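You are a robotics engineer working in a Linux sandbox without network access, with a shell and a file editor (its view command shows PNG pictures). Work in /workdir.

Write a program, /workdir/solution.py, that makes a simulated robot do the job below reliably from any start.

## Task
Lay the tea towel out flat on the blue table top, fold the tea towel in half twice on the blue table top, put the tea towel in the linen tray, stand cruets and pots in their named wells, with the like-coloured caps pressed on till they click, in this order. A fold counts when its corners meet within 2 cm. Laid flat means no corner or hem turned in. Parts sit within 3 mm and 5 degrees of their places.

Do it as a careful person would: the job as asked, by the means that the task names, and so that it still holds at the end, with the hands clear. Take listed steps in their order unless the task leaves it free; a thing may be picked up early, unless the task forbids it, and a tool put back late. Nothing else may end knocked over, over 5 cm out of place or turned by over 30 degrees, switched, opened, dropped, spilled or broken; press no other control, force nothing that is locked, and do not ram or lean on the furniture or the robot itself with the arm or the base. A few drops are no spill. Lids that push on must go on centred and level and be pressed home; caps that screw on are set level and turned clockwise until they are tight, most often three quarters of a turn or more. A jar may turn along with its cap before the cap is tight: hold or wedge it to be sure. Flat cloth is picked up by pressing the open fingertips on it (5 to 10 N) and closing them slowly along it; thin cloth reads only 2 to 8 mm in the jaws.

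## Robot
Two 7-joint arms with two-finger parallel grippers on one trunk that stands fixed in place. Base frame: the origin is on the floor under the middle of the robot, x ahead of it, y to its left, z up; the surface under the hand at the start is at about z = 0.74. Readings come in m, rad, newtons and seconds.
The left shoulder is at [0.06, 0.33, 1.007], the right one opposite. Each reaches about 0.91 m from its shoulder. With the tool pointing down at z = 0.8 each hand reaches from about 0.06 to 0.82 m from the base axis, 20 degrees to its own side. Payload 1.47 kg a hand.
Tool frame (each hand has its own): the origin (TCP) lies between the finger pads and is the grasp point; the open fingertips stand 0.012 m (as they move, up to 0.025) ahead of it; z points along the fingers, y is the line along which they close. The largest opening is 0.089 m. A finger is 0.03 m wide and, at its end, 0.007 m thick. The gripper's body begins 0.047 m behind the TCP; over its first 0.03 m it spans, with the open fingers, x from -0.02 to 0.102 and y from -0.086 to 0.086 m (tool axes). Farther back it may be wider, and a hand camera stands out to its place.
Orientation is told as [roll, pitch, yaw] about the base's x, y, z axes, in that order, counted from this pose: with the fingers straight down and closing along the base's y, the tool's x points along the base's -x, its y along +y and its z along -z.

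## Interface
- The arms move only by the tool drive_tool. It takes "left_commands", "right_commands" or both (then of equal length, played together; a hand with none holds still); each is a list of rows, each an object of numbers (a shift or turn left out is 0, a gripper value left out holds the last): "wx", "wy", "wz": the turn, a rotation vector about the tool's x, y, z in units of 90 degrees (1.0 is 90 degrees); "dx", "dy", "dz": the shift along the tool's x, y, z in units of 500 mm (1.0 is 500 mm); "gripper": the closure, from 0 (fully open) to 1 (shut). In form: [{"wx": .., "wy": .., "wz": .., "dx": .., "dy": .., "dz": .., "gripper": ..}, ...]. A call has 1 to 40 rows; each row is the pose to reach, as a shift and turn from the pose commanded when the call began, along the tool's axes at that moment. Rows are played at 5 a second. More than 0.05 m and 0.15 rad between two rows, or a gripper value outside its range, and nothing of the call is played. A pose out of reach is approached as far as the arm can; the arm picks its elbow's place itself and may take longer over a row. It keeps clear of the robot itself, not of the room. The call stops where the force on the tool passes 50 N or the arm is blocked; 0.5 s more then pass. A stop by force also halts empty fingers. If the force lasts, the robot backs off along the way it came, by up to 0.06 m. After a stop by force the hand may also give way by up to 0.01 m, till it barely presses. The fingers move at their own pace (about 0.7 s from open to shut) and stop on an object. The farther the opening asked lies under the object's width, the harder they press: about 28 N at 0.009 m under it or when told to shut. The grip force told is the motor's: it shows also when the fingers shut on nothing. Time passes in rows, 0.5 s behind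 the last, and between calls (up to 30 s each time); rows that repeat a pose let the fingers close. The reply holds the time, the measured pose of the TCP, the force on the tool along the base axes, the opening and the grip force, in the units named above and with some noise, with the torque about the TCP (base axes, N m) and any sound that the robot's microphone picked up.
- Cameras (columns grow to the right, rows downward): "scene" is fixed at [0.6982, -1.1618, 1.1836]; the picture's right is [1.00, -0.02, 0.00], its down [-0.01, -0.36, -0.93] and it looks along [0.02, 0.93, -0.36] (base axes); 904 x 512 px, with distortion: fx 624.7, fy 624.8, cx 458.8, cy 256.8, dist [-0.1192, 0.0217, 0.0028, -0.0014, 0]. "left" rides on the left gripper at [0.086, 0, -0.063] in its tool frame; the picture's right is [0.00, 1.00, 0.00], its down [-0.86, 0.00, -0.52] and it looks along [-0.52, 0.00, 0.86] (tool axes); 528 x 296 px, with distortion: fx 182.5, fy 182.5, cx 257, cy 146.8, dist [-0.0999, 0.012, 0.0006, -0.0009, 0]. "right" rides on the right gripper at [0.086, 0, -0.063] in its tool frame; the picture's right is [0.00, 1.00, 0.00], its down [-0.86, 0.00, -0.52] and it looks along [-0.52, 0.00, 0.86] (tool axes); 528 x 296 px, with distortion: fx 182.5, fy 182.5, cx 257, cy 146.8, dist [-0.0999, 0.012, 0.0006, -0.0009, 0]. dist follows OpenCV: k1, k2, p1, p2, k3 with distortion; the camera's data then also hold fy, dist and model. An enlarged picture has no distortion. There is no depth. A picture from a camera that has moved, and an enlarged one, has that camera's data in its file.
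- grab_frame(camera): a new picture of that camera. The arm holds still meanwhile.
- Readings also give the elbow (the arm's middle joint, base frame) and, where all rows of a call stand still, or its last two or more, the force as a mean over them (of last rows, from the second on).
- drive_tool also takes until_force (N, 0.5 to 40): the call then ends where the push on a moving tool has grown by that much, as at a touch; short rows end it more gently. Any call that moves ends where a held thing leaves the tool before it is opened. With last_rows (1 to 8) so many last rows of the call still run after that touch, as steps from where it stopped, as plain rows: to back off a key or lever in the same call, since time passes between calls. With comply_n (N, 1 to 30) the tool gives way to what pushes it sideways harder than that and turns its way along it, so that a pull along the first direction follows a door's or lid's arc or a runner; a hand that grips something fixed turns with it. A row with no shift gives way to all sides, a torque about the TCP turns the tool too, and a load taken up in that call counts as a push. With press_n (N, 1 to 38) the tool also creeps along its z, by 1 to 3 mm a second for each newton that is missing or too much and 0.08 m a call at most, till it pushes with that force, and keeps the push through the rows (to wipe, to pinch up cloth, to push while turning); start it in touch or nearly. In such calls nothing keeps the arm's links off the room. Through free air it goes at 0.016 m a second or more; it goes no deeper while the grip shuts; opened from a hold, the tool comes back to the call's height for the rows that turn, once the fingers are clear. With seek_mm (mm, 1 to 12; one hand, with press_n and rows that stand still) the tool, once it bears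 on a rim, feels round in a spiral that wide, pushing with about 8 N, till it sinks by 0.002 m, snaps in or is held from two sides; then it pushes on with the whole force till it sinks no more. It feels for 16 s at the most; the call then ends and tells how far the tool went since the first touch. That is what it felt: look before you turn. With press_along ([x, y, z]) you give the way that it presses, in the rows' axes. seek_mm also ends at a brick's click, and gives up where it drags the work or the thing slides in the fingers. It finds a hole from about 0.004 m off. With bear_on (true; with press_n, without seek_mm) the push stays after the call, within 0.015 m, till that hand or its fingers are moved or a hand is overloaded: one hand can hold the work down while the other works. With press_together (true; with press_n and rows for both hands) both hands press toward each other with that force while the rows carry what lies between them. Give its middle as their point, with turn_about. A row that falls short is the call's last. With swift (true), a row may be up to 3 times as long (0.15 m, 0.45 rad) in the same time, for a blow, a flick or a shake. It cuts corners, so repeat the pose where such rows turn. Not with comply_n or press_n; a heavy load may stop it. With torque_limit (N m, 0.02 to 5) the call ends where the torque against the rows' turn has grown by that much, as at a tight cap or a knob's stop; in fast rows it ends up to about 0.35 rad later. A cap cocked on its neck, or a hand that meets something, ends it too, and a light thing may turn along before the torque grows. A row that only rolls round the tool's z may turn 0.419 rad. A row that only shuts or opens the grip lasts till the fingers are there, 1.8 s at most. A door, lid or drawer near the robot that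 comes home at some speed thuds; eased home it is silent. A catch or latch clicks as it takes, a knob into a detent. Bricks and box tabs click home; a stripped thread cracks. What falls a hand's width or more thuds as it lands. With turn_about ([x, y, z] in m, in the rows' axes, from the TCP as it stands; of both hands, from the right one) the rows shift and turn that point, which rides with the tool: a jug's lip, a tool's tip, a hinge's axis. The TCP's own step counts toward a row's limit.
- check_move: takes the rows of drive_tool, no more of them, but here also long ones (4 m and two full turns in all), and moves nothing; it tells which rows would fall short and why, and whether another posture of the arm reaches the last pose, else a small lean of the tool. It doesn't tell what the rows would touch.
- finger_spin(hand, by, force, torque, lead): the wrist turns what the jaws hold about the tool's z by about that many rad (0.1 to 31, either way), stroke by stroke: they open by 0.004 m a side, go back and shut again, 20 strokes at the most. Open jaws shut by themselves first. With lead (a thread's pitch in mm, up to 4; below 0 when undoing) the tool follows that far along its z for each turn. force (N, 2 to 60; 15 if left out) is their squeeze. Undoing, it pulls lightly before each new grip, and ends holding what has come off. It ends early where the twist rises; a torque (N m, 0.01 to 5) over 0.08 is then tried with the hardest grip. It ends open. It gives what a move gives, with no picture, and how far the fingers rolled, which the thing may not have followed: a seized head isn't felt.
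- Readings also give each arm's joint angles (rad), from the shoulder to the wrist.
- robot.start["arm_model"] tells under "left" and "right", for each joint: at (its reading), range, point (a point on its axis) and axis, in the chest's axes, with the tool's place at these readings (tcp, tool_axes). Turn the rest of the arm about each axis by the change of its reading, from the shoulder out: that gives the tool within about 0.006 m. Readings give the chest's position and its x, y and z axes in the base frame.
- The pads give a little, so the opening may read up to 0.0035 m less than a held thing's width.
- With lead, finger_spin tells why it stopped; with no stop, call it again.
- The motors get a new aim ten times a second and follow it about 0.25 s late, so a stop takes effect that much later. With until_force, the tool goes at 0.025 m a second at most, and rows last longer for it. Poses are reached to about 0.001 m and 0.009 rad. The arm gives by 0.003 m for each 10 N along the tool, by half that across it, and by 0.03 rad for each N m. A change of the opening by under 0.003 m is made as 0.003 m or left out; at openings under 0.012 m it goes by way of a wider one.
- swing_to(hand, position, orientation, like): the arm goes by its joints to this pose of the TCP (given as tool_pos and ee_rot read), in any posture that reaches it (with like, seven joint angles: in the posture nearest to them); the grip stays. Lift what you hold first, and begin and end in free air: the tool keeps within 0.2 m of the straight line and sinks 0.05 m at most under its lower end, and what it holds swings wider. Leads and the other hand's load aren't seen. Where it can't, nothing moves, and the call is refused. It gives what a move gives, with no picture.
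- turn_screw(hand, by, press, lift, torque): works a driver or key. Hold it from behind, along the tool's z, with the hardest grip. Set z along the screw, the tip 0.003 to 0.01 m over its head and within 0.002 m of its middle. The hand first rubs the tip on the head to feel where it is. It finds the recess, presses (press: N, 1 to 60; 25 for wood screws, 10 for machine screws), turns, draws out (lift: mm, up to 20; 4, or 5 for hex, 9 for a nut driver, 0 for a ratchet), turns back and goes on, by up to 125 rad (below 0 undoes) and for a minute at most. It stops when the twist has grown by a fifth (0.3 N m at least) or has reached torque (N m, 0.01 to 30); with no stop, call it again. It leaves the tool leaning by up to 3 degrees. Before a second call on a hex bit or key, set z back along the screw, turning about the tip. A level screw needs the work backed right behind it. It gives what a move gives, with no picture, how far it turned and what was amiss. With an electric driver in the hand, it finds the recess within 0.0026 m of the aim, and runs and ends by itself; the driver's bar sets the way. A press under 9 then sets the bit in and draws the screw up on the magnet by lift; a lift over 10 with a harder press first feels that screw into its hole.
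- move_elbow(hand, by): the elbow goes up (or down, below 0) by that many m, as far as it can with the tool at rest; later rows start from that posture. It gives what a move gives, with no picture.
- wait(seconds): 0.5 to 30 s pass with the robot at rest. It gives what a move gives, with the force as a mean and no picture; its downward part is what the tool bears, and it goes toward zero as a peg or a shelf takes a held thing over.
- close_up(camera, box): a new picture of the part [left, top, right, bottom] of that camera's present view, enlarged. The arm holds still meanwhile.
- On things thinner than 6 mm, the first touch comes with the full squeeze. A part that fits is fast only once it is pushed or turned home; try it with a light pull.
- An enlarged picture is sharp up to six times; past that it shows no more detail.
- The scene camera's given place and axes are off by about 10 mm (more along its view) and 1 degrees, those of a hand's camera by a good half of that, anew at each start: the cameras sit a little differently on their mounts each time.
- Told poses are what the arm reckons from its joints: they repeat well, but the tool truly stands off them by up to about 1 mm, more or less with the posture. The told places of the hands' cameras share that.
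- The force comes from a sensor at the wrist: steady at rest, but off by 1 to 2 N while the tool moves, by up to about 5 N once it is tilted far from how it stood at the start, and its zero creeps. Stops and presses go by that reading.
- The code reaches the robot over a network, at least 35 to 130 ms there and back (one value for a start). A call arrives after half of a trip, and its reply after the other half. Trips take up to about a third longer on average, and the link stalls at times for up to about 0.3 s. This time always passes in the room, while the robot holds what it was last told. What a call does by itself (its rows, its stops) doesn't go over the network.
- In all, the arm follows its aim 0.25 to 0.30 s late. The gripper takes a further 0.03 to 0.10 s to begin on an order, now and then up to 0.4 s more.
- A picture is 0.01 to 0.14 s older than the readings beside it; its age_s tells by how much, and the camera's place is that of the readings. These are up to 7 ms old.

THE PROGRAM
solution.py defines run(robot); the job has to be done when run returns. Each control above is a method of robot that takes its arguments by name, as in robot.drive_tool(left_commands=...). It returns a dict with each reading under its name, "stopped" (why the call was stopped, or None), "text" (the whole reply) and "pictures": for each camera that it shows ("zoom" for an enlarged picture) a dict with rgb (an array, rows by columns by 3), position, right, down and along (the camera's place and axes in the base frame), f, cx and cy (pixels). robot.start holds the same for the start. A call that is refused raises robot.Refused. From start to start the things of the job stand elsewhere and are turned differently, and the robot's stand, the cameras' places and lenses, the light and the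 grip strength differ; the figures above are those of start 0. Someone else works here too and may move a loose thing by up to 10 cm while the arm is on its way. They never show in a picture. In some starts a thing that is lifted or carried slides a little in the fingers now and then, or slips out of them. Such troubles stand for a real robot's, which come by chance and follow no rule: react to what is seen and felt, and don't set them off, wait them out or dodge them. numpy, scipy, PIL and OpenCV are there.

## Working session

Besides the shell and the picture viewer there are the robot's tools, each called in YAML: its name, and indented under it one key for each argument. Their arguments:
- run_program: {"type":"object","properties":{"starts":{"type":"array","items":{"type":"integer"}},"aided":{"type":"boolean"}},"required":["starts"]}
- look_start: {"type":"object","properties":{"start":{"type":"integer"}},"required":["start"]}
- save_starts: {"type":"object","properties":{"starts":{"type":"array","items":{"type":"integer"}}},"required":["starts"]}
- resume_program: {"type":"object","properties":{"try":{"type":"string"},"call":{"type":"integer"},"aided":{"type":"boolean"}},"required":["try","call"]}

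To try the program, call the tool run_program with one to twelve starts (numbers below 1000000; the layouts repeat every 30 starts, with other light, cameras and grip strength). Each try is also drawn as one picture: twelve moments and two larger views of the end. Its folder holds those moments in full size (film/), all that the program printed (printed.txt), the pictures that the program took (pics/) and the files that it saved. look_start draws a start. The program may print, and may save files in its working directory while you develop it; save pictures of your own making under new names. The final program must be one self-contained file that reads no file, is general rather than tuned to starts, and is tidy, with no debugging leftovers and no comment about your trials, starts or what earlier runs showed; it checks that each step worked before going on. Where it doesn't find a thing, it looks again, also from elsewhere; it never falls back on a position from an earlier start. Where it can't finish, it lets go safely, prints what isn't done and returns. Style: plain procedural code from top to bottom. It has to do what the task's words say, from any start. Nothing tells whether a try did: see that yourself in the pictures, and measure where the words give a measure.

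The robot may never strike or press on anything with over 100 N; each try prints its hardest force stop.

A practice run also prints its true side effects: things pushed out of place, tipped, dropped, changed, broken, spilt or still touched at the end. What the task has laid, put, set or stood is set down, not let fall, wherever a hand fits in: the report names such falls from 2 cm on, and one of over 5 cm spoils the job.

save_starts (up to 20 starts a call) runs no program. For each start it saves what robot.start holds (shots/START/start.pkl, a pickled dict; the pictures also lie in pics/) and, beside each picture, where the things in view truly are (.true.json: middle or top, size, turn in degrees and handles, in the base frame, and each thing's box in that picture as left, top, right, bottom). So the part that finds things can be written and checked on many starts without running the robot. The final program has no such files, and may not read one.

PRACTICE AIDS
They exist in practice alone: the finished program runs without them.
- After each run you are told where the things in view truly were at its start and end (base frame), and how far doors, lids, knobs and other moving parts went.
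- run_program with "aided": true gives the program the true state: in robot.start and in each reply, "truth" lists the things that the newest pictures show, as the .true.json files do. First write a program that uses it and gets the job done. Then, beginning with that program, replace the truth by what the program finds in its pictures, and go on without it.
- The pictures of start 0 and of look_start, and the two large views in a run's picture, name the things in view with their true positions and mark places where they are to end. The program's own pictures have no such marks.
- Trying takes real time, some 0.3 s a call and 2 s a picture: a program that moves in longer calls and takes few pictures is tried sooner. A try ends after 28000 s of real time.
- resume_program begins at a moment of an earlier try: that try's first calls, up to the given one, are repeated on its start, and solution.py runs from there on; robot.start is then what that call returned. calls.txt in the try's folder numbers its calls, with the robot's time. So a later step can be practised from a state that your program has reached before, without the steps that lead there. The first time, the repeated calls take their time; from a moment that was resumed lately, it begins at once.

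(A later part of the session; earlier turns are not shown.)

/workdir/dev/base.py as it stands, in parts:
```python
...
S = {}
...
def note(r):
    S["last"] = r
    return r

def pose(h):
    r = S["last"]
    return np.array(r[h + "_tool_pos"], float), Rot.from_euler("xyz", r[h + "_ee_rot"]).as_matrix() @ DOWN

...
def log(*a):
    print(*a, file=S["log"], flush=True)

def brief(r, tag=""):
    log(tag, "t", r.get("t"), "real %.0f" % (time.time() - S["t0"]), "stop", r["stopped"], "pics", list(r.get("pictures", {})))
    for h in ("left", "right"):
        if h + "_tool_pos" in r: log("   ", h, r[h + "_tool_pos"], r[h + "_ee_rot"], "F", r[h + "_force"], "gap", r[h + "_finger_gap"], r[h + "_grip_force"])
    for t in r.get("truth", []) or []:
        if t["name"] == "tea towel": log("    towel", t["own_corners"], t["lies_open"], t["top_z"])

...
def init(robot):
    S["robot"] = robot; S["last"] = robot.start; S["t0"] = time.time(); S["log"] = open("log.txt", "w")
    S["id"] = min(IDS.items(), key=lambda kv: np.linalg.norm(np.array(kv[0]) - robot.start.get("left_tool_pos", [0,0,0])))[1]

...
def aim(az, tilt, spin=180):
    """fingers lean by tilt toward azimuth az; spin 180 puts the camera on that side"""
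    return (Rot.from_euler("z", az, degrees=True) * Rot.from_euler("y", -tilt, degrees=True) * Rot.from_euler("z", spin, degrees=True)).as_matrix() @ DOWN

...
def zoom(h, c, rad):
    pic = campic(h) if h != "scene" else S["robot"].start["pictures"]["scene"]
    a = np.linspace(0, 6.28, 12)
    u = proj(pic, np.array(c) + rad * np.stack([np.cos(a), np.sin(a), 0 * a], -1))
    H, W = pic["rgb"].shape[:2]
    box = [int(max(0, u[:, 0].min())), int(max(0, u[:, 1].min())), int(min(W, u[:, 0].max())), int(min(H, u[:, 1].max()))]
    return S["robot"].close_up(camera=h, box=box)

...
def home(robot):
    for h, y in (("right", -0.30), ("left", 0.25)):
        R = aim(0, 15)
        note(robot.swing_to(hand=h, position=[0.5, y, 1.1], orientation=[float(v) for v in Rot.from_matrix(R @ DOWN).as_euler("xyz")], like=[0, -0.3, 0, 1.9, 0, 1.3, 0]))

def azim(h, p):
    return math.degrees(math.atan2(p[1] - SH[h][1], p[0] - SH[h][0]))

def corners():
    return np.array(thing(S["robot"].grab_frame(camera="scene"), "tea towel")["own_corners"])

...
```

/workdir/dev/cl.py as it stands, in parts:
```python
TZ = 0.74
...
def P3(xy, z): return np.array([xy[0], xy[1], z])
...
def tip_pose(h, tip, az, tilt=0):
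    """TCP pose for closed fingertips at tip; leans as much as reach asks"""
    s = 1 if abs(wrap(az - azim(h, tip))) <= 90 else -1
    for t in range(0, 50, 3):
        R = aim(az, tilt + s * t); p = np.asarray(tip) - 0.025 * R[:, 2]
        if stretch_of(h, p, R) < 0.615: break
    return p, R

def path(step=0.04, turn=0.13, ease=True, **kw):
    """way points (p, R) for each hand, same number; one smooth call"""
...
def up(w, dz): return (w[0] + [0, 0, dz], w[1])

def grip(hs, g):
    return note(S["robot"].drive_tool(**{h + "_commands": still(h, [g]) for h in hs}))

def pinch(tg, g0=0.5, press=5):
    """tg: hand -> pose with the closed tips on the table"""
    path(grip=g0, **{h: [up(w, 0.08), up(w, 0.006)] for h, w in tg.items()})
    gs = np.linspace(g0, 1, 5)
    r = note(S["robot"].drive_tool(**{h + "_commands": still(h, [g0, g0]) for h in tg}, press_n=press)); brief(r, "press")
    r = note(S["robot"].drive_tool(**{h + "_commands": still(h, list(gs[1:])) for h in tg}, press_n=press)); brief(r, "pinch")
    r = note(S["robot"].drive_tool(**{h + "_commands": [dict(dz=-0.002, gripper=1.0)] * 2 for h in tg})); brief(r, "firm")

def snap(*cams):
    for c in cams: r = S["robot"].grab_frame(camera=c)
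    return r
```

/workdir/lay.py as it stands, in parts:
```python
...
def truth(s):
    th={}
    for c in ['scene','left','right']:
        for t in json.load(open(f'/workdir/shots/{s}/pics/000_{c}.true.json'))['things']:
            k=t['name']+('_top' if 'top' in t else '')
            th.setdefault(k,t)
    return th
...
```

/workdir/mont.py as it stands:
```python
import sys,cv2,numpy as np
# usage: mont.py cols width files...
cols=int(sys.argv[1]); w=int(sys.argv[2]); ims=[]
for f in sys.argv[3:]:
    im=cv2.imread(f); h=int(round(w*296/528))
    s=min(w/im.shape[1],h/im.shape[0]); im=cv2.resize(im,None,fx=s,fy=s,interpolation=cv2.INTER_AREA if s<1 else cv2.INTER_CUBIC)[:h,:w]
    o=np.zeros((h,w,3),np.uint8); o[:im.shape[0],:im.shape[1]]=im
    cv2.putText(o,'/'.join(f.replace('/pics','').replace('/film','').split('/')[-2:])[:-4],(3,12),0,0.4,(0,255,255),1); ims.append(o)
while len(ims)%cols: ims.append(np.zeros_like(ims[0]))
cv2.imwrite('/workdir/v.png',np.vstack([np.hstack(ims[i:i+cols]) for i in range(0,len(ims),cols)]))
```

```bash
cd /workdir; cat > sl.py <<'E'
import sys,re
for f in sys.argv[1:]:
    print('##',f); o=''
    for l in open(f):
        l=l.rstrip()
        m=re.match(r'\s+(left|right) (\[.*?\]) \[.*?\] F (\[.*?\]) gap (\S+) (\S+)',l)
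        if m: o+=f" {m[1][0].upper()} z{eval(m[2])[2]:.4f} fz{eval(m[3])[2]} g{float(m[4])*1000:.1f}/{m[5]}"
        elif l.startswith('    towel'):
            if not o.startswith(('press','pinch')): o+=' '+l[10:].replace(', ',',').replace('0.','.')
        else:
            print(o); o=l.replace('stop None ','').replace('pics []','')[:130]
    print(o)
E
python3 sl.py runs/007_start1/log.txt; python3 sl.py runs/007_start{15,25}/log.txt | grep -v -E "^(press|pinch|lift)"
```

```text
## runs/007_start1/log.txt

press t 11.6 real 21  L z1.0999 fz0.2 g88.8/0.0 R z0.7678 fz0.5 g44.4/0.4
pinch t 14.2 real 32  L z1.0999 fz0.0 g88.8/0.0 R z0.7673 fz5.1 g0.7/27.7
firm t 15.2 real 36  L z1.1000 fz0.0 g88.8/0.1 R z0.7677 fz4.1 g0.7/28.1 [[.741,.092,.742],[.657,.135,.741],[.481,-.019,.753],[.574,.087,.776]] .19 .801
hang t 18.4 real 55 stop stopped in row 13 (right hand): the held thing left the tool; the commanded pose is now the measured one  L z1.1240 fz0.0 g88.8/0.1 R z1.1813 fz0.0 g0.0/22.1 [[.708,.127,.741],[.621,.129,.741],[.461,.038,.741],[.563,.142,.749]] .23 .813
trail t 23.1 real 65  L z1.0242 fz0.0 g88.8/0.0 R z1.0001 fz0.4 g0.0/22.9 [[.708,.127,.741],[.621,.129,.741],[.461,.038,.741],[.563,.142,.749]] .23 .813
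press t 27.5 real 78  L z0.7680 fz3.1 g45.1/0.8 R z1.0004 fz0.2 g0.0/22.2
pinch t 34.3 real 109  L z0.7680 fz5.2 g2.2/6.7 R z1.0004 fz0.1 g0.0/22.9
firm t 35.3 real 114  L z0.7683 fz2.9 g2.2/6.3 R z1.0004 fz0.1 g0.0/22.9 [[.71,.13,.741],[.631,.137,.741],[.459,.036,.741],[.572,.145,.749]] .23 .809
lift t 38.3 real 134  L z1.0806 fz-0.8 g2.2/5.6 R z1.0830 fz0.1 g0.0/22.6 [[.684,.212,1.036],[.65,.271,.78],[.488,.035,.741],[.559,.184,.741]] .18 1.06
stretch t 44.1 real 161  L z1.0820 fz-0.3 g2.2/6.4 R z1.0820 fz0.1 g0.0/22.5 [[.685,.343,1.039],[.639,.325,.785],[.573,.077,.741],[.561,.226,.741]] .21 1.061
half 0.29259999999999997
lay t 48.2 real 192  L z0.7732 fz4.2 g2.2/6.1 R z0.7725 fz-0.1 g0.0/22.5 [[.432,.332,.743],[.611,.329,.771],[.574,.077,.741],[.561,.226,.741]] .26 .821
away t 52.4 real 207  L z1.0741 fz-0.2 g35.2/0.1 R z1.0716 fz0.1 g35.9/0.0 [[.441,.34,.759],[.613,.329,.77],[.574,.077,.741],[.561,.226,.741]] .27 .819
press t 58.4 real 227  L z0.7667 fz0.7 g44.4/0.0 R z0.7704 fz6.6 g44.0/0.1
pinch t 65.6 real 272  L z0.7677 fz4.6 g4.8/7.0 R z0.7717 fz6.9 g7.0/25.9
firm t 66.6 real 278  L z0.7677 fz4.8 g4.8/7.0 R z0.7717 fz6.3 g7.0/26.5 [[.46,.334,.742],[.615,.33,.764],[.578,.078,.741],[.56,.227,.741]] .24 .793
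lift t 70.8 real 313  L z1.1365 fz-0.4 g4.4/28.5 R z1.1395 fz0.3 g9.6/27.1 [[.705,.129,1.115],[.707,-.045,1.035],[.666,-.134,.793],[.685,.135,.784]] .15 1.14
stretch t 71.8 real 321 stop stopped in row 1 (left hand): the force on the tool changed by as much as was asked; the commanded po L z1.1378 fz-2.2 g2.2/28.1 R z1.1424 fz0.8 g2.2/27.3 [[.686,.155,1.025],[.687,-.122,1.038],[.661,-.129,.791],[.668,.139,.778]] .13 1.131
half 0.0996
lay t 76.9 real 346  L z0.7751 fz4.9 g2.2/27.3 R z0.7748 fz3.5 g2.2/27.5 [[.486,.164,.741],[.464,-.108,.765],[.678,-.136,.75],[.625,.125,.741]] .52 .771
away t 82.4 real 359  L z1.1019 fz-0.2 g44.8/0.2 R z1.0743 fz-0.4 g44.8/0.1 [[.479,.163,.741],[.468,-.107,.765],[.678,-.134,.749],[.624,.125,.742]] .53 .77
## runs/007_start15/log.txt

firm t 19.1 real 62  L z1.0997 fz-0.2 g88.7/0.0 R z0.7663 fz2.6 g0.0/0.3 [[.616,-.012,.743],[.529,.01,.741],[.388,-.178,.741],[.434,-.126,.762]] .2 .806
hang t 23.5 real 69  L z1.1244 fz-0.3 g88.7/0.1 R z1.3196 fz-0.1 g0.0/0.6 [[.616,-.012,.743],[.529,.01,.741],[.392,-.182,.741],[.433,-.127,.76]] .2 .806
trail t 29.1 real 80  L z1.0233 fz0.0 g88.7/0.0 R z0.9995 fz-0.1 g0.0/0.5 [[.616,-.012,.743],[.529,.01,.741],[.392,-.182,.741],[.433,-.127,.76]] .2 .806
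firm t 42.3 real 132  L z0.7643 fz3.8 g2.0/2.5 R z0.9999 fz-0.3 g0.0/0.1 [[.606,-.009,.741],[.529,.011,.741],[.392,-.182,.741],[.433,-.127,.76]] .2 .806
stretch t 51.1 real 177  L z1.0820 fz-0.3 g1.5/1.9 R z1.0823 fz-0.2 g0.0/0.6 [[.646,.312,.94],[.669,.235,.89],[.556,-.049,.741],[.569,.029,.76]] .18 1.055
half 0.29205000000000003
lay t 55.4 real 208 stop stopped in row 17 (left hand): the held thing left the tool; the commanded pose is now the measured one  L z0.8182 fz6.3 g0.0/17.9 R z0.7981 fz0.0 g0.0/0.9 [[.435,.23,.747],[.543,.318,.76],[.556,-.049,.741],[.569,.029,.759]] .27 .823
away t 59.7 real 220  L z1.0745 fz0.0 g36.0/0.0 R z1.0718 fz0.0 g36.0/0.1 [[.437,.229,.746],[.543,.32,.754],[.556,-.049,.741],[.569,.029,.759]] .27 .823
firm t 69.4 real 265  L z0.7747 fz4.1 g8.3/21.0 R z0.7708 fz4.5 g4.1/22.5 [[.447,.215,.745],[.538,.319,.754],[.564,-.043,.748],[.559,.044,.785]] .23 .826
stretch t 75.2 real 303 stop stopped in row 1 (right hand): the force on the tool changed by as much as was asked; the commanded p L z1.1435 fz-0.1 g3.2/22.0 R z1.1435 fz-0.3 g4.1/21.3 [[.67,.111,1.041],[.686,.094,1.001],[.602,-.249,1.036],[.629,-.223,1.156]] .17 1.156
half 0.1496
lay t 80.7 real 339  L z0.7765 fz3.8 g3.2/21.9 R z0.7760 fz7.2 g3.6/21.7 [[.471,.098,.741],[.515,.105,.757],[.425,-.24,.742],[.364,-.219,.788]] .29 .788
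away t 86.3 real 357  L z1.1015 fz0.0 g44.0/0.0 R z1.0690 fz-0.1 g43.5/0.1 [[.471,.098,.741],[.516,.104,.752],[.427,-.248,.744],[.355,-.215,.797]] .32 .797
## runs/007_start25/log.txt

firm t 15.3 real 39  L z1.0997 fz0.1 g88.9/0.1 R z0.7669 fz4.9 g0.0/20.1 [[.629,-.033,.741],[.555,.022,.741],[.381,-.142,.741],[.427,-.114,.741]] .23 .813
hang t 19.2 real 47  L z1.1246 fz0.0 g88.9/0.0 R z1.3192 fz0.2 g0.0/20.2 [[.629,-.033,.741],[.555,.022,.741],[.38,-.141,.744],[.425,-.114,.741]] .23 .813
trail t 24.4 real 58  L z1.0236 fz0.1 g88.9/0.0 R z0.9991 fz0.2 g0.0/20.5 [[.629,-.033,.741],[.555,.022,.741],[.38,-.141,.744],[.425,-.114,.741]] .23 .813
firm t 32.7 real 91  L z0.7671 fz4.3 g3.0/25.0 R z0.9991 fz0.3 g0.0/20.6 [[.615,-.042,.74],[.555,.029,.741],[.38,-.14,.744],[.424,-.115,.741]] .24 .809
stretch t 41.4 real 138  L z1.0828 fz-0.1 g3.0/25.1 R z1.0820 fz-0.4 g0.0/20.2 [[.591,.291,1.015],[.601,.338,.919],[.512,.123,.741],[.627,.195,.741]] .17 1.088
half 0.29255
lay t 46.6 real 183  L z0.7740 fz4.4 g3.0/24.8 R z0.7711 fz-0.1 g0.0/20.1 [[.349,.277,.746],[.401,.27,.822],[.517,.125,.741],[.575,.236,.787]] .19 .838
REACH ["left hand out of reach, approached as far as the arm can: row 1 (row 1: the arm would meet the robot's body; short by 0.00
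away t 49.8 real 203  L z0.7767 fz0.1 g35.3/0.0 R z0.7834 fz-0.2 g36.1/0.0 [[.351,.285,.747],[.401,.268,.82],[.517,.125,.741],[.576,.235,.785]] .2 .838
REACH ["left hand out of reach, approached as far as the arm can: row 6 (row 6: the arm would meet the robot's body; short by 0.00
firm t 61.7 real 272  L z0.7704 fz6.8 g1.5/24.6 R z0.8003 fz2.2 g41.0/24.3 [[.36,.281,.743],[.401,.266,.819],[.517,.125,.741],[.576,.235,.784]] .2 .838
stretch t 76.0 real 345  L z1.1440 fz-0.2 g1.5/24.2 R z1.1435 fz-1.8 g41.0/23.9 [[.549,.264,1.069],[.621,.309,.838],[.499,.149,.741],[.623,.214,.755]] .13 1.135
half 0.2959
lay t 83.5 real 378 stop stopped in row 22 (right hand): the force on the tool passed its limit at 50 N (the readings are from aft L z0.7730 fz1.2 g1.5/24.6 R z0.7988 fz2.6 g41.0/25.2 [[.351,.281,.744],[.535,.384,.748],[.501,.139,.741],[.6,.221,.762]] .28 .808
away t 87.0 real 388 stop stopped in row 5 (left hand): the arm was blocked (forearm on something outside); the commanded pose is  L z0.8529 fz0.2 g44.1/0.0 R z0.8783 fz-0.5 g44.5/0.0 [[.357,.288,.742],[.535,.384,.748],[.501,.139,.741],[.6,.221,.762]] .28 .808
```

```bash
cd /workdir; python3 mont.py 3 600 $(ls runs/007_start1/pics/*.png | tail -9)
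```

```text
(no output)
```

View /workdir/v.png

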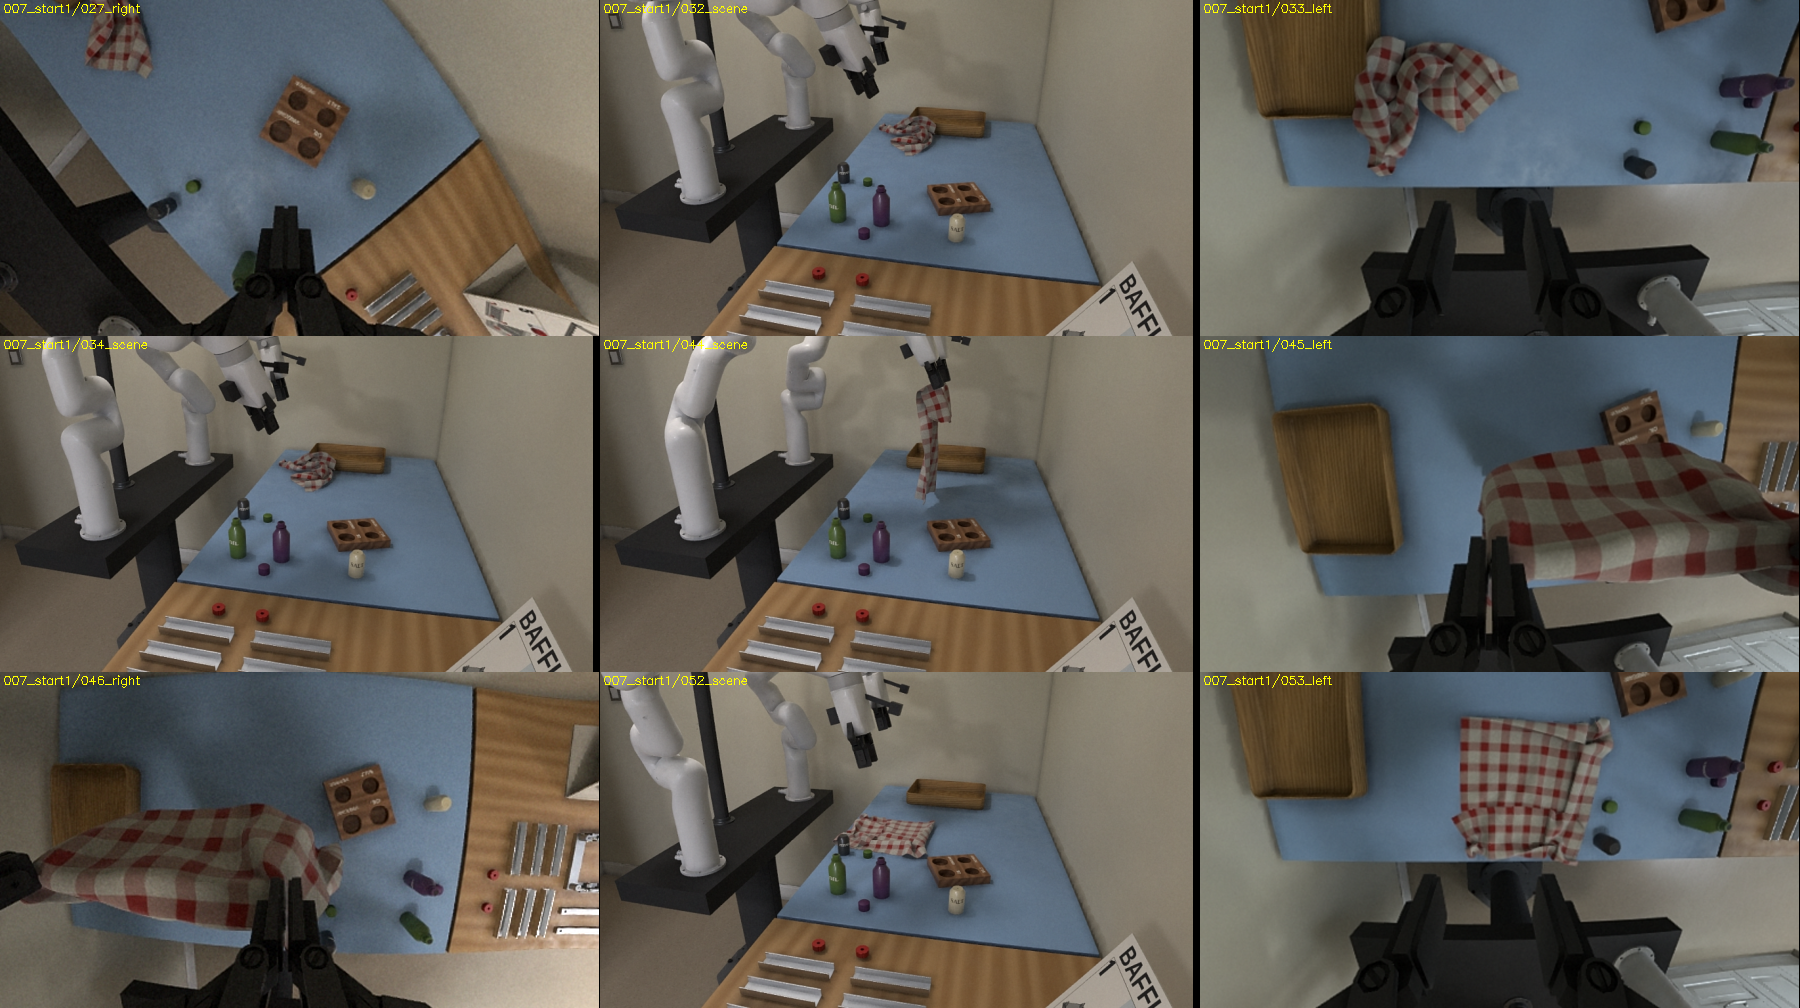

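```bash
cd /workdir; cat > ortho.py <<'E'
import json,cv2,numpy as np,sys
def load(f):
    p=json.load(open(f[:-4]+'.json')); p={k:(np.array(v) if isinstance(v,list) else v) for k,v in p.items()}; p['rgb']=cv2.imread(f)[...,::-1].copy(); return p
def proj(pic, P):
    d = P - pic["position"]
    z=np.maximum(d @ pic["along"],1e-3); x, y = d @ pic["right"]/z, d @ pic["down"]/z
    if "dist" in pic:
        k1, k2, p1, p2, k3 = pic["dist"]; r2 = x * x + y * y; k = 1 + k1 * r2 + k2 * r2 * r2
        x, y = x * k + 2 * p1 * x * y + p2 * (r2 + 2 * x * x), y * k + p1 * (r2 + 2 * y * y) + 2 * p2 * x * y
    return np.stack([pic["f"] * x + pic["cx"], pic.get("fy", pic["f"]) * y + pic["cy"]], -1)
def ortho(pic,x0,x1,y0,y1,res=0.001,z=0.741):
    X,Y=np.meshgrid(np.arange(x1,x0,-res),np.arange(y1,y0,-res),indexing='ij')
    u=proj(pic,np.stack([X,Y,np.full_like(X,z)],-1)).astype(np.float32)
    return cv2.remap(pic['rgb'],u[...,0],u[...,1],cv2.INTER_CUBIC)
E
tail -3 runs/007_start1/calls.txt
python3 - <<'E'
t=open('/workdir/dev/cl.py').read()
a=t.index('def pinch('); b=t.index('def snap')
t=t[:a]+'''def pinch(tg, g0=0.4, press=5):
    """tg: hand -> pose with the closed tips on the table"""
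    path(grip=g0, **{h: [up(w, 0.08), up(w, 0.005)] for h, w in tg.items()})
    gs = [g0] * 4 + list(np.linspace(g0, 0.88, 7)[1:]) + [0.88]
    r = note(S["robot"].drive_tool(**{h + "_commands": [dict(gripper=float(g), dx=0.0002 * (i % 2 + 1)) for i, g in enumerate(gs)] for h in tg}, press_n=press)); brief(r, "pinch")
    r = note(S["robot"].drive_tool(**{h + "_commands": [dict(dz=-0.007), dict(dz=-0.007), dict(dz=-0.007, gripper=1.0), dict(dz=-0.007, gripper=1.0)] for h in tg})); brief(r, "firm")

'''+t[b:]
open('/workdir/dev/cl.py','w').write(t)
E
cat > dev/e5.py <<'E'
def run(robot):
    init(robot)
    note(robot.wait(seconds=0.5))
    C = corners(); log(C)
    edge, y0 = 0.385, 0.04
    tg = {"left": tip_pose("left", P3(C[0][:2] + [-0.02, -0.015], TZ), 0), "right": tip_pose("right", P3(C[1][:2] + [-0.015, 0.015], TZ), 0)}
    pinch(tg); snap("left", "right")
    xs = edge + 0.34
    L = lambda x, y, z, t=15: tip_pose("left", [x, y, z], 0, t)
    Rr = lambda x, y, z, t=15: tip_pose("right", [x, y, z], 0, t)
    brief(path(left=[up(tg["left"], 0.12), L(xs - 0.05, y0 + 0.12, 1.19)], right=[up(tg["right"], 0.12), Rr(xs - 0.05, y0 - 0.12, 1.19)]), "lift")
    brief(path(left=[L(xs - 0.05, y0 + 0.2, 1.19)], right=[Rr(xs - 0.05, y0 - 0.2, 1.19)], until_force=1.5, ease=False), "stretch"); snap("scene", "left", "right")
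    half = (pose("left")[0][1] - pose("right")[0][1]) / 2 - 0.003
    log("half", half)
    ways = [(xs + 0.08, 1.16, 35), (xs - 0.05, 1.02, 15), (edge + 0.10, 0.81, 15), (edge + 0.04, 0.75, 15)]
    brief(path(left=[L(x, y0 + half, z, t) for x, z, t in ways], right=[Rr(x, y0 - half, z, t) for x, z, t in ways], step=0.03), "lay")
    grip(("left", "right"), 0.4)
    brief(path(left=[up(pose("left"), 0.1), tip_pose("left", [edge + 0.15, y0 + 0.05, 1.12], 0, 15)], right=[up(pose("right"), 0.1), Rr(0.55, y0 - 0.35, 1.05)]), "away"); snap("scene", "left")
    zoom("left", [0.62, y0, 0.74], 0.27)
E
cat dev/base.py dev/cl.py dev/e5.py > solution.py
```

```text
41 82.4 s drive_tool
42 82.4 s grab_frame
43 82.6 s grab_frame
```

resume_program:
  try: "007_start1"
  call: 43
  aided: true

```text
start 1: the program ran to its end; ended at 108 s after 18 calls; force stops 0; side effects: none; picture: runs/008_start1/film.png
truly, at the start (base frame, m): tea towel middle [0.617, 0.092, 0.762], its own corners [[0.741, 0.092, 0.742], [0.657, 0.135, 0.741], [0.49, 0.009, 0.776], [0.575, 0.096, 0.78]], 18% lying open; blue table top top [0.73, 0.05, 0.74], turned 90.0 degrees; linen tray top [0.691, 0.447, 0.745], turned 178.0 degrees; wooden cruet stand middle [0.772, -0.218, 0.752], turned 110.0 degrees; oil cruet middle [0.485, -0.371, 0.791], turned -10.0 degrees; vinegar cruet middle [0.595, -0.367, 0.791], turned -153.0 degrees; salt pot middle [0.779, -0.397, 0.77], turned 6.0 degrees; pepper pot middle [0.43, -0.164, 0.77], turned 32.0 degrees; green cruet cap middle [0.505, -0.17, 0.75], turned -157.0 degrees; purple cruet cap middle [0.569, -0.434, 0.75], turned -77.0 degrees; silver trough middle [0.5, -0.653, 0.748], turned -90.0 degrees; red thumb nut middle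 [0.52, -0.59, 0.748], turned 90.0 degrees; silver trough middle [0.5, -0.719, 0.748], turned -90.0 degrees; silver trough middle [0.5, -0.785, 0.748], turned -90.0 degrees; red thumb nut middle [0.61, -0.59, 0.748], turned 90.0 degrees
truly, at the end (base frame, m): tea towel middle [0.584, 0.022, 0.745], its own corners [[0.463, 0.167, 0.764], [0.44, -0.088, 0.761], [0.779, -0.125, 0.742], [0.752, 0.173, 0.744]], 73% lying open; blue table top top [0.73, 0.05, 0.74], turned 90.0 degrees; linen tray top [0.692, 0.448, 0.745], turned 178.0 degrees; wooden cruet stand middle [0.772, -0.218, 0.752], turned 110.0 degrees; oil cruet middle [0.485, -0.371, 0.791], turned -10.0 degrees; vinegar cruet middle [0.595, -0.367, 0.791], turned -153.0 degrees; salt pot middle [0.779, -0.397, 0.77], turned 6.0 degrees; pepper pot middle [0.43, -0.164, 0.77], turned 32.0 degrees; green cruet cap middle [0.505, -0.17, 0.75], turned -157.0 degrees; purple cruet cap middle [0.569, -0.434, 0.75], turned -77.0 degrees; red thumb nut middle [0.52, -0.59, 0.748], turned 90.0 degrees; red thumb nut middle [0.61, -0.59, 0.748], turned 90.0 degrees
```

```bash
cd /workdir; d=$(ls -d runs/008*); python3 sl.py $d/log.txt; python3 mont.py 3 600 $(ls $d/pics/*.png | tail -9)
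```

```text
## runs/008_start1/log.txt

[[ 0.479  0.163  0.741]
 [ 0.468 -0.107  0.765]
 [ 0.678 -0.134  0.749]
 [ 0.624  0.125  0.742]]
pinch t 90.9 real 34  L z0.7679 fz5.8 g12.9/9.7 R z0.7683 fz4.9 g13.3/8.2
firm t 93.3 real 51  L z0.7723 fz5.1 g2.2/27.5 R z0.7698 fz2.9 g8.9/25.7 [[.485,.144,.755],[.458,-.092,.759],[.675,-.14,.753],[.622,.122,.741]] .51 .774
lift t 97.0 real 74  L z1.2085 fz0.0 g2.2/28.0 R z1.2084 fz-0.6 g8.5/24.1 [[.694,.156,1.203],[.671,-.08,1.201],[.633,-.138,.774],[.657,.163,.755]] .12 1.223
stretch t 98.0 real 81 stop stopped in row 1 (left hand): the force on the tool changed by as much as was asked; the commanded pos L z1.2082 fz0.2 g2.2/27.7 R z1.2073 fz-0.4 g7.8/22.3 [[.694,.156,1.203],[.671,-.078,1.2],[.637,-.136,.772],[.632,.164,.756]] .12 1.223
half 0.1118
lay t 103.8 real 112  L z0.7747 fz1.0 g2.2/27.8 R z0.7767 fz0.0 g7.0/21.0 [[.45,.154,.765],[.427,-.076,.767],[.78,-.125,.741],[.755,.173,.743]] .73 .785
away t 108.2 real 126  L z1.1444 fz0.1 g52.9/0.1 R z1.0729 fz0.1 g52.9/0.0 [[.463,.167,.764],[.44,-.088,.761],[.779,-.125,.742],[.752,.173,.744]] .73 .772
```

View /workdir/v.png

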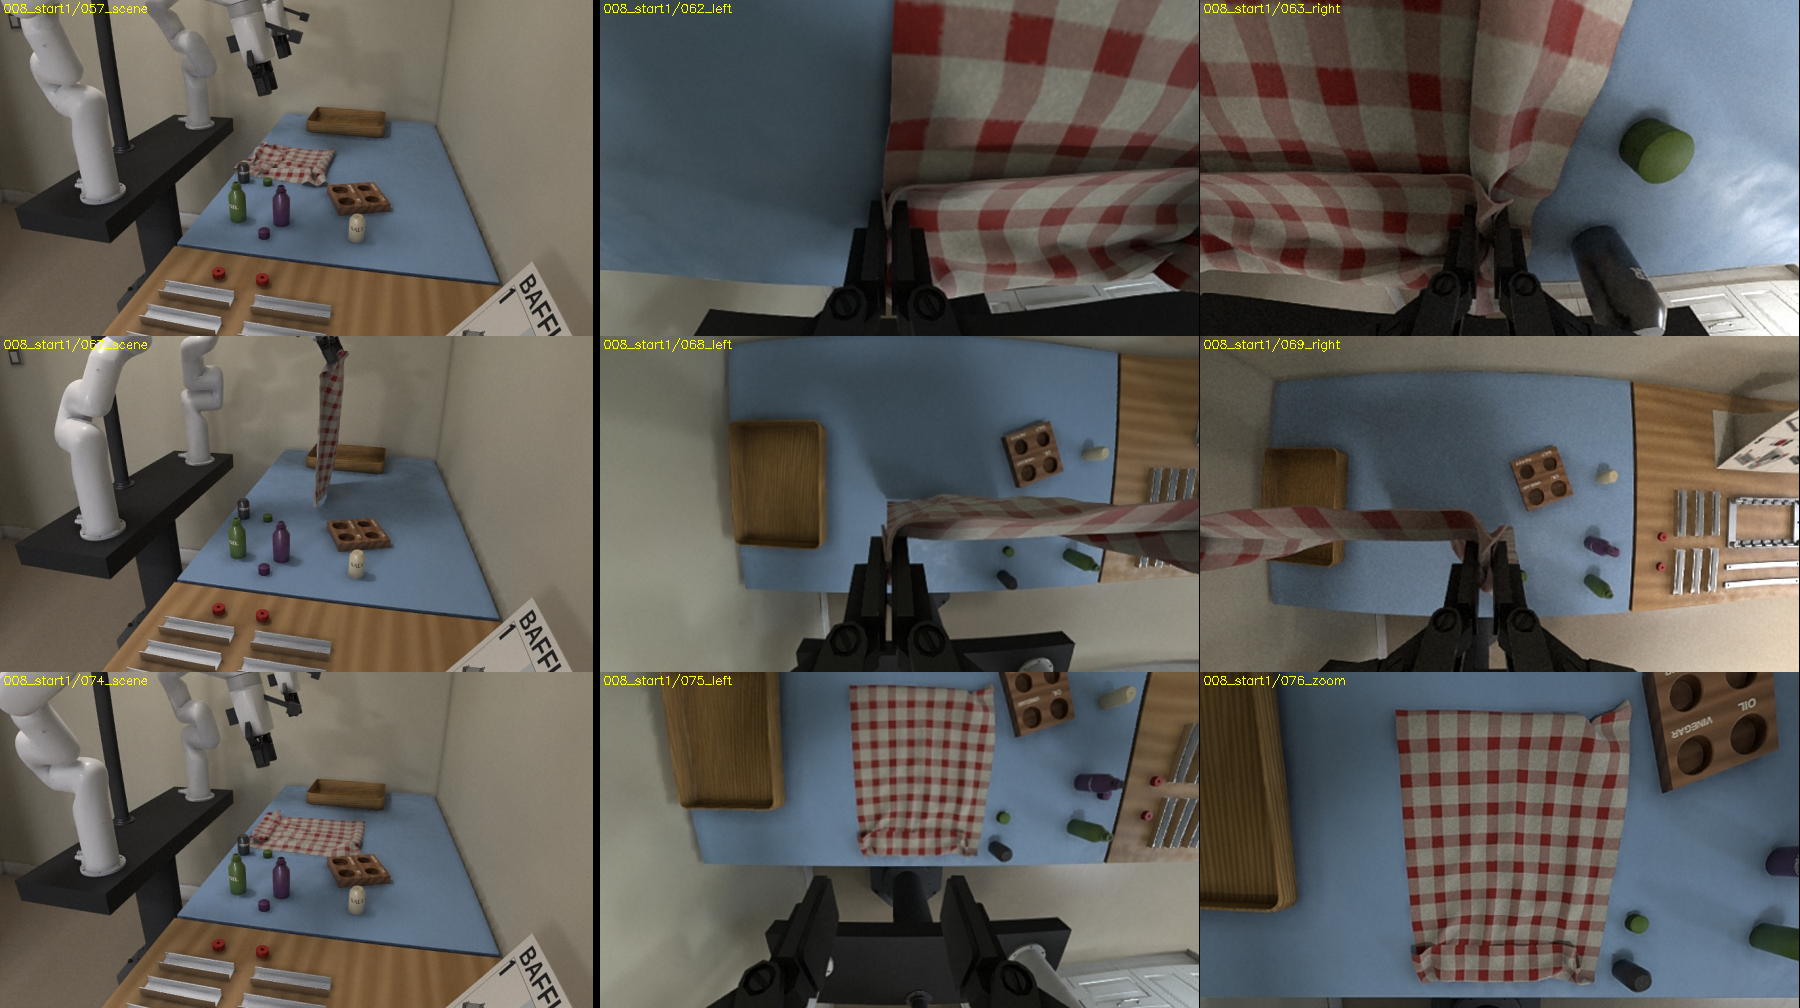

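```bash
cd /workdir; python3 - <<'E'
from ortho import *
p=load('runs/008_start1/pics/076_zoom.png')
o=ortho(p,0.38,0.84,-0.2,0.24,0.0005)
cv2.imwrite('v.png',o[...,::-1])
r=(o[...,0].astype(float)-o[...,1])/(o.sum(-1)+1.)
from scipy.signal import find_peaks
a=r[200:500,150:500].mean(1); print('x peaks',np.diff(find_peaks(cv2.GaussianBlur(a[:,None],(0,0),6)[:,0],distance=40)[0])*.5)
a=r[150:300,100:640].mean(0); print('y peaks',np.diff(find_peaks(cv2.GaussianBlur(a[:,None],(0,0),6)[:,0],distance=40)[0])*.5)
E
cat > room.py <<'E'
from lay import *
def rect(c,sz,yaw):
    a=np.radians(yaw);u=np.array([np.cos(a),np.sin(a)]);v=np.array([-u[1],u[0]])
    return np.array([np.array(c[:2])+u*i*sz[0]/2+v*j*sz[1]/2 for i,j in[(1,1),(1,-1),(-1,-1),(-1,1)]])
def sep(A,B):
    best=-9
    for P,Q in((A,B),(B,A)):
        for i in range(4):
            e=P[(i+1)%4]-P[i]; n=np.array([-e[1],e[0]])/np.linalg.norm(e)
            if n@(P[i]-P.mean(0))<0:n=-n
            best=max(best,((Q-P[i])@n).min())
    return best
for s in range(30):
    th=truth(s)
    tr=th.get('linen tray_top') or th.get('linen tray'); tb=th.get('blue table top_top')
    if tb is None: print(s,'no table'); continue
    T=rect(tr.get('top',tr.get('centre')),[.32,.24],tr['yaw']); st=th['wooden cruet stand']; Q=rect(st['centre'],st['size'],st['yaw'])
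    edge=tb['top'][0]-.345; out=[]
    for dims in ([.45,.32],[.32,.45]):
      best=(-9,)
      for a in range(-30,31,3):
        R0=rect([0,0],dims,a); cx=edge+.015-R0[:,0].min()
        for cy in np.arange(-.3,.3,.005):
            R=R0+[cx,cy]; c=min(sep(R,T),sep(R,Q))
            if c-abs(a)*.0003>best[0]: best=(c-abs(a)*.0003,c,a,cy)
      out.append(np.round(best[1:],3))
    print(s,'edge %.3f yc %.2f'%(edge,tb['top'][1]),*out,'tray room left %.3f'%(tb['top'][1]+.545-T[:,1].max()),'stand dist %.2f'%np.hypot(st['centre'][0]-.06,st['centre'][1]+.33))
E
python3 room.py
```

```text
x peaks [40.5 41. ]
y peaks [40.  40.5 41.  21.5 20.  40.5 41.5]
0 edge 0.385 yc -0.05 [ 0.018 12.    -0.02 ] [-0.046 12.    -0.03 ] tray room left 0.063 stand dist 0.64
1 edge 0.385 yc 0.05 [0.066 0.    0.095] [0.02 0.   0.08] tray room left 0.022 stand dist 0.72
2 edge 0.335 yc 0.00 [ 0.128  0.    -0.035] [ 0.078  0.    -0.045] tray room left 0.030 stand dist 0.68
3 edge 0.385 yc 0.00 [ 0.079 21.    -0.04 ] [ 1.4e-02  2.1e+01 -5.5e-02] tray room left 0.020 stand dist 0.75
4 edge 0.335 yc -0.05 [ 0.049  0.    -0.005] [-0.016  0.    -0.005] tray room left 0.028 stand dist 0.62
5 edge 0.235 yc 0.05 [ 0.085 24.    -0.085] [ 0.024  0.    -0.09 ] tray room left 0.086 stand dist 0.62
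6 edge 0.285 yc 0.10 [0.065 3.    0.055] [ 0.054  0.    -0.3  ] tray room left 0.070 stand dist 0.69
7 edge 0.435 yc 0.05 [0.109 6.    0.02 ] [0.043 3.    0.01 ] tray room left 0.047 stand dist 0.67
8 edge 0.285 yc 0.10 [0.049 3.    0.095] [0.068 0.    0.005] tray room left 0.095 stand dist 0.72
9 edge 0.385 yc -0.05 [ 0.048  0.    -0.105] [ 0.016  0.    -0.12 ] tray room left 0.084 stand dist 0.73
10 edge 0.385 yc 0.05 [ 0.083 18.    -0.06 ] [ 0.024  0.    -0.11 ] tray room left 0.126 stand dist 0.76
11 edge 0.385 yc 0.00 [ 0.121 -6.    -0.03 ] [ 0.059  0.    -0.04 ] tray room left 0.039 stand dist 0.61
12 edge 0.335 yc -0.05 [ 0.09  21.    -0.185] [ 0.078  0.    -0.3  ] tray room left 0.093 stand dist 0.77
13 edge 0.385 yc 0.00 [0.085 0.    0.015] [0.02  0.    0.015] tray room left 0.035 stand dist 0.66
14 edge 0.335 yc 0.10 [0.126 3.    0.075] [0.064 3.    0.07 ] tray room left 0.031 stand dist 0.61
15 edge 0.335 yc -0.05 [ 0.116 24.    -0.135] [ 0.051 24.    -0.15 ] tray room left 0.041 stand dist 0.65
16 edge 0.335 yc 0.00 [ 0.094 21.    -0.085] [ 0.053  0.    -0.3  ] tray room left 0.046 stand dist 0.76
17 edge 0.385 yc -0.05 [ 0.066  3.    -0.085] [ 0.048  0.    -0.3  ] tray room left 0.103 stand dist 0.79
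18 edge 0.285 yc -0.05 [ 0.1    6.    -0.145] [ 0.039  3.    -0.15 ] tray room left 0.129 stand dist 0.61
19 edge 0.285 yc -0.05 [ 0.026  3.    -0.125] [ 0.003  0.    -0.155] tray room left 0.085 stand dist 0.64
20 edge 0.235 yc 0.05 [ 0.054  0.    -0.035] [ 0.024  0.    -0.3  ] tray room left 0.102 stand dist 0.60
21 edge 0.285 yc 0.10 [0.101 3.    0.095] [0.057 0.    0.08 ] tray room left 0.037 stand dist 0.65
22 edge 0.335 yc 0.10 [ 0.053 -6.     0.06 ] [0.019 0.    0.04 ] tray room left 0.072 stand dist 0.65
23 edge 0.335 yc 0.05 [ 0.031  0.    -0.04 ] [ 0.036  0.    -0.075] tray room left 0.116 stand dist 0.72
24 no table
25 edge 0.285 yc 0.00 [0.051 9.    0.02 ] [ 0.077  0.    -0.3  ] tray room left 0.041 stand dist 0.73
26 edge 0.285 yc 0.05 [ 0.054 -6.    -0.055] [-0.012  0.    -0.055] tray room left 0.133 stand dist 0.47
27 edge 0.385 yc -0.05 [ 0.06  3.   -0.11] [ 0.026  0.    -0.13 ] tray room left 0.125 stand dist 0.74
28 edge 0.285 yc 0.00 [ 0.042  3.    -0.03 ] [ 0.003  0.    -0.045] tray room left 0.113 stand dist 0.65
29 edge 0.335 yc -0.05 [-6.0e-03  2.7e+01 -7.5e-02] [ 0.027  0.    -0.3  ] tray room left 0.111 stand dist 0.71
```

View /workdir/v.png

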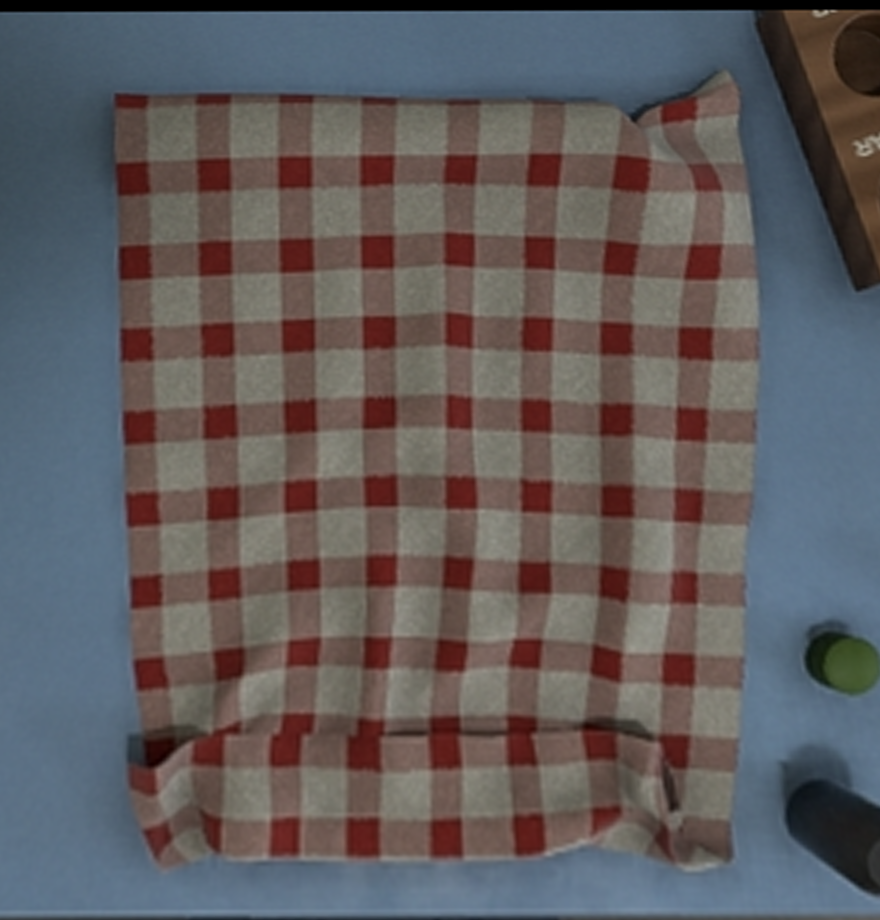

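```bash
cd /workdir; cat > dev/e6.py <<'E'
def run(robot):
    init(robot)
    shots = []
    def keep(r, tag, h):
        for k, p in r["pictures"].items(): shots.append(dict(p, tag=tag, hand=h, pose=pose(h) if h != "scene" else None))
    home(robot)
    for k, (x, yl, yr, z, tilt, spin) in enumerate([(0.5, 0.22, -0.30, 1.14, 15, 180), (0.58, 0.17, -0.33, 0.98, 0, 100), (0.56, 0.12, -0.30, 0.92, 10, 180), (0.58, 0.12, -0.33, 1.0, 0, 260)]):
        brief(path(left=[(np.array([x, yl, z]), aim(0, tilt, spin))], right=[(np.array([x, yr, z]), aim(0, tilt, spin))], turn=0.145, step=0.048, ease=False))
        for h in ("left", "right"): keep(robot.grab_frame(camera=h), "cal%d" % k, h)
    tr = {t["name"]: t for t in robot.start["truth"] + S["last"]["truth"]}
    path(left=[(np.array([0.45, 0.35, 1.1]), aim(0, 15))], right=[(np.array([0.55, -0.3, 1.0]), aim(0, 15))], turn=0.145, step=0.048, ease=False)
    for name in ("oil cruet", "vinegar cruet", "salt pot", "pepper pot", "green cruet cap", "purple cruet cap", "wooden cruet stand"):
        c = np.array(tr[name]["centre"])
        p, R = tip_pose("right", [c[0], c[1], 0.875], azim("right", c), 0 if "stand" not in name else 10)
        if "stand" in name: p, R = tip_pose("right", [c[0] - 0.05, c[1], 0.875], azim("right", c), 10)
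        brief(path(right=[(p, R)], turn=0.145, step=0.048, ease=False))
        keep(zoom("right", c, 0.11 if "stand" in name else 0.06), name, "right")
    keep(robot.close_up(camera="right", box=[130, 120, 390, 266]), "open", "right")
    grip(["right"], 1)
    keep(robot.close_up(camera="right", box=[200, 130, 320, 200]), "shut", "right")
    pickle.dump(shots, open("shots.pkl", "wb"))
E
cat dev/base.py dev/cl.py dev/e6.py > solution.py
```

```text
(no output)
```

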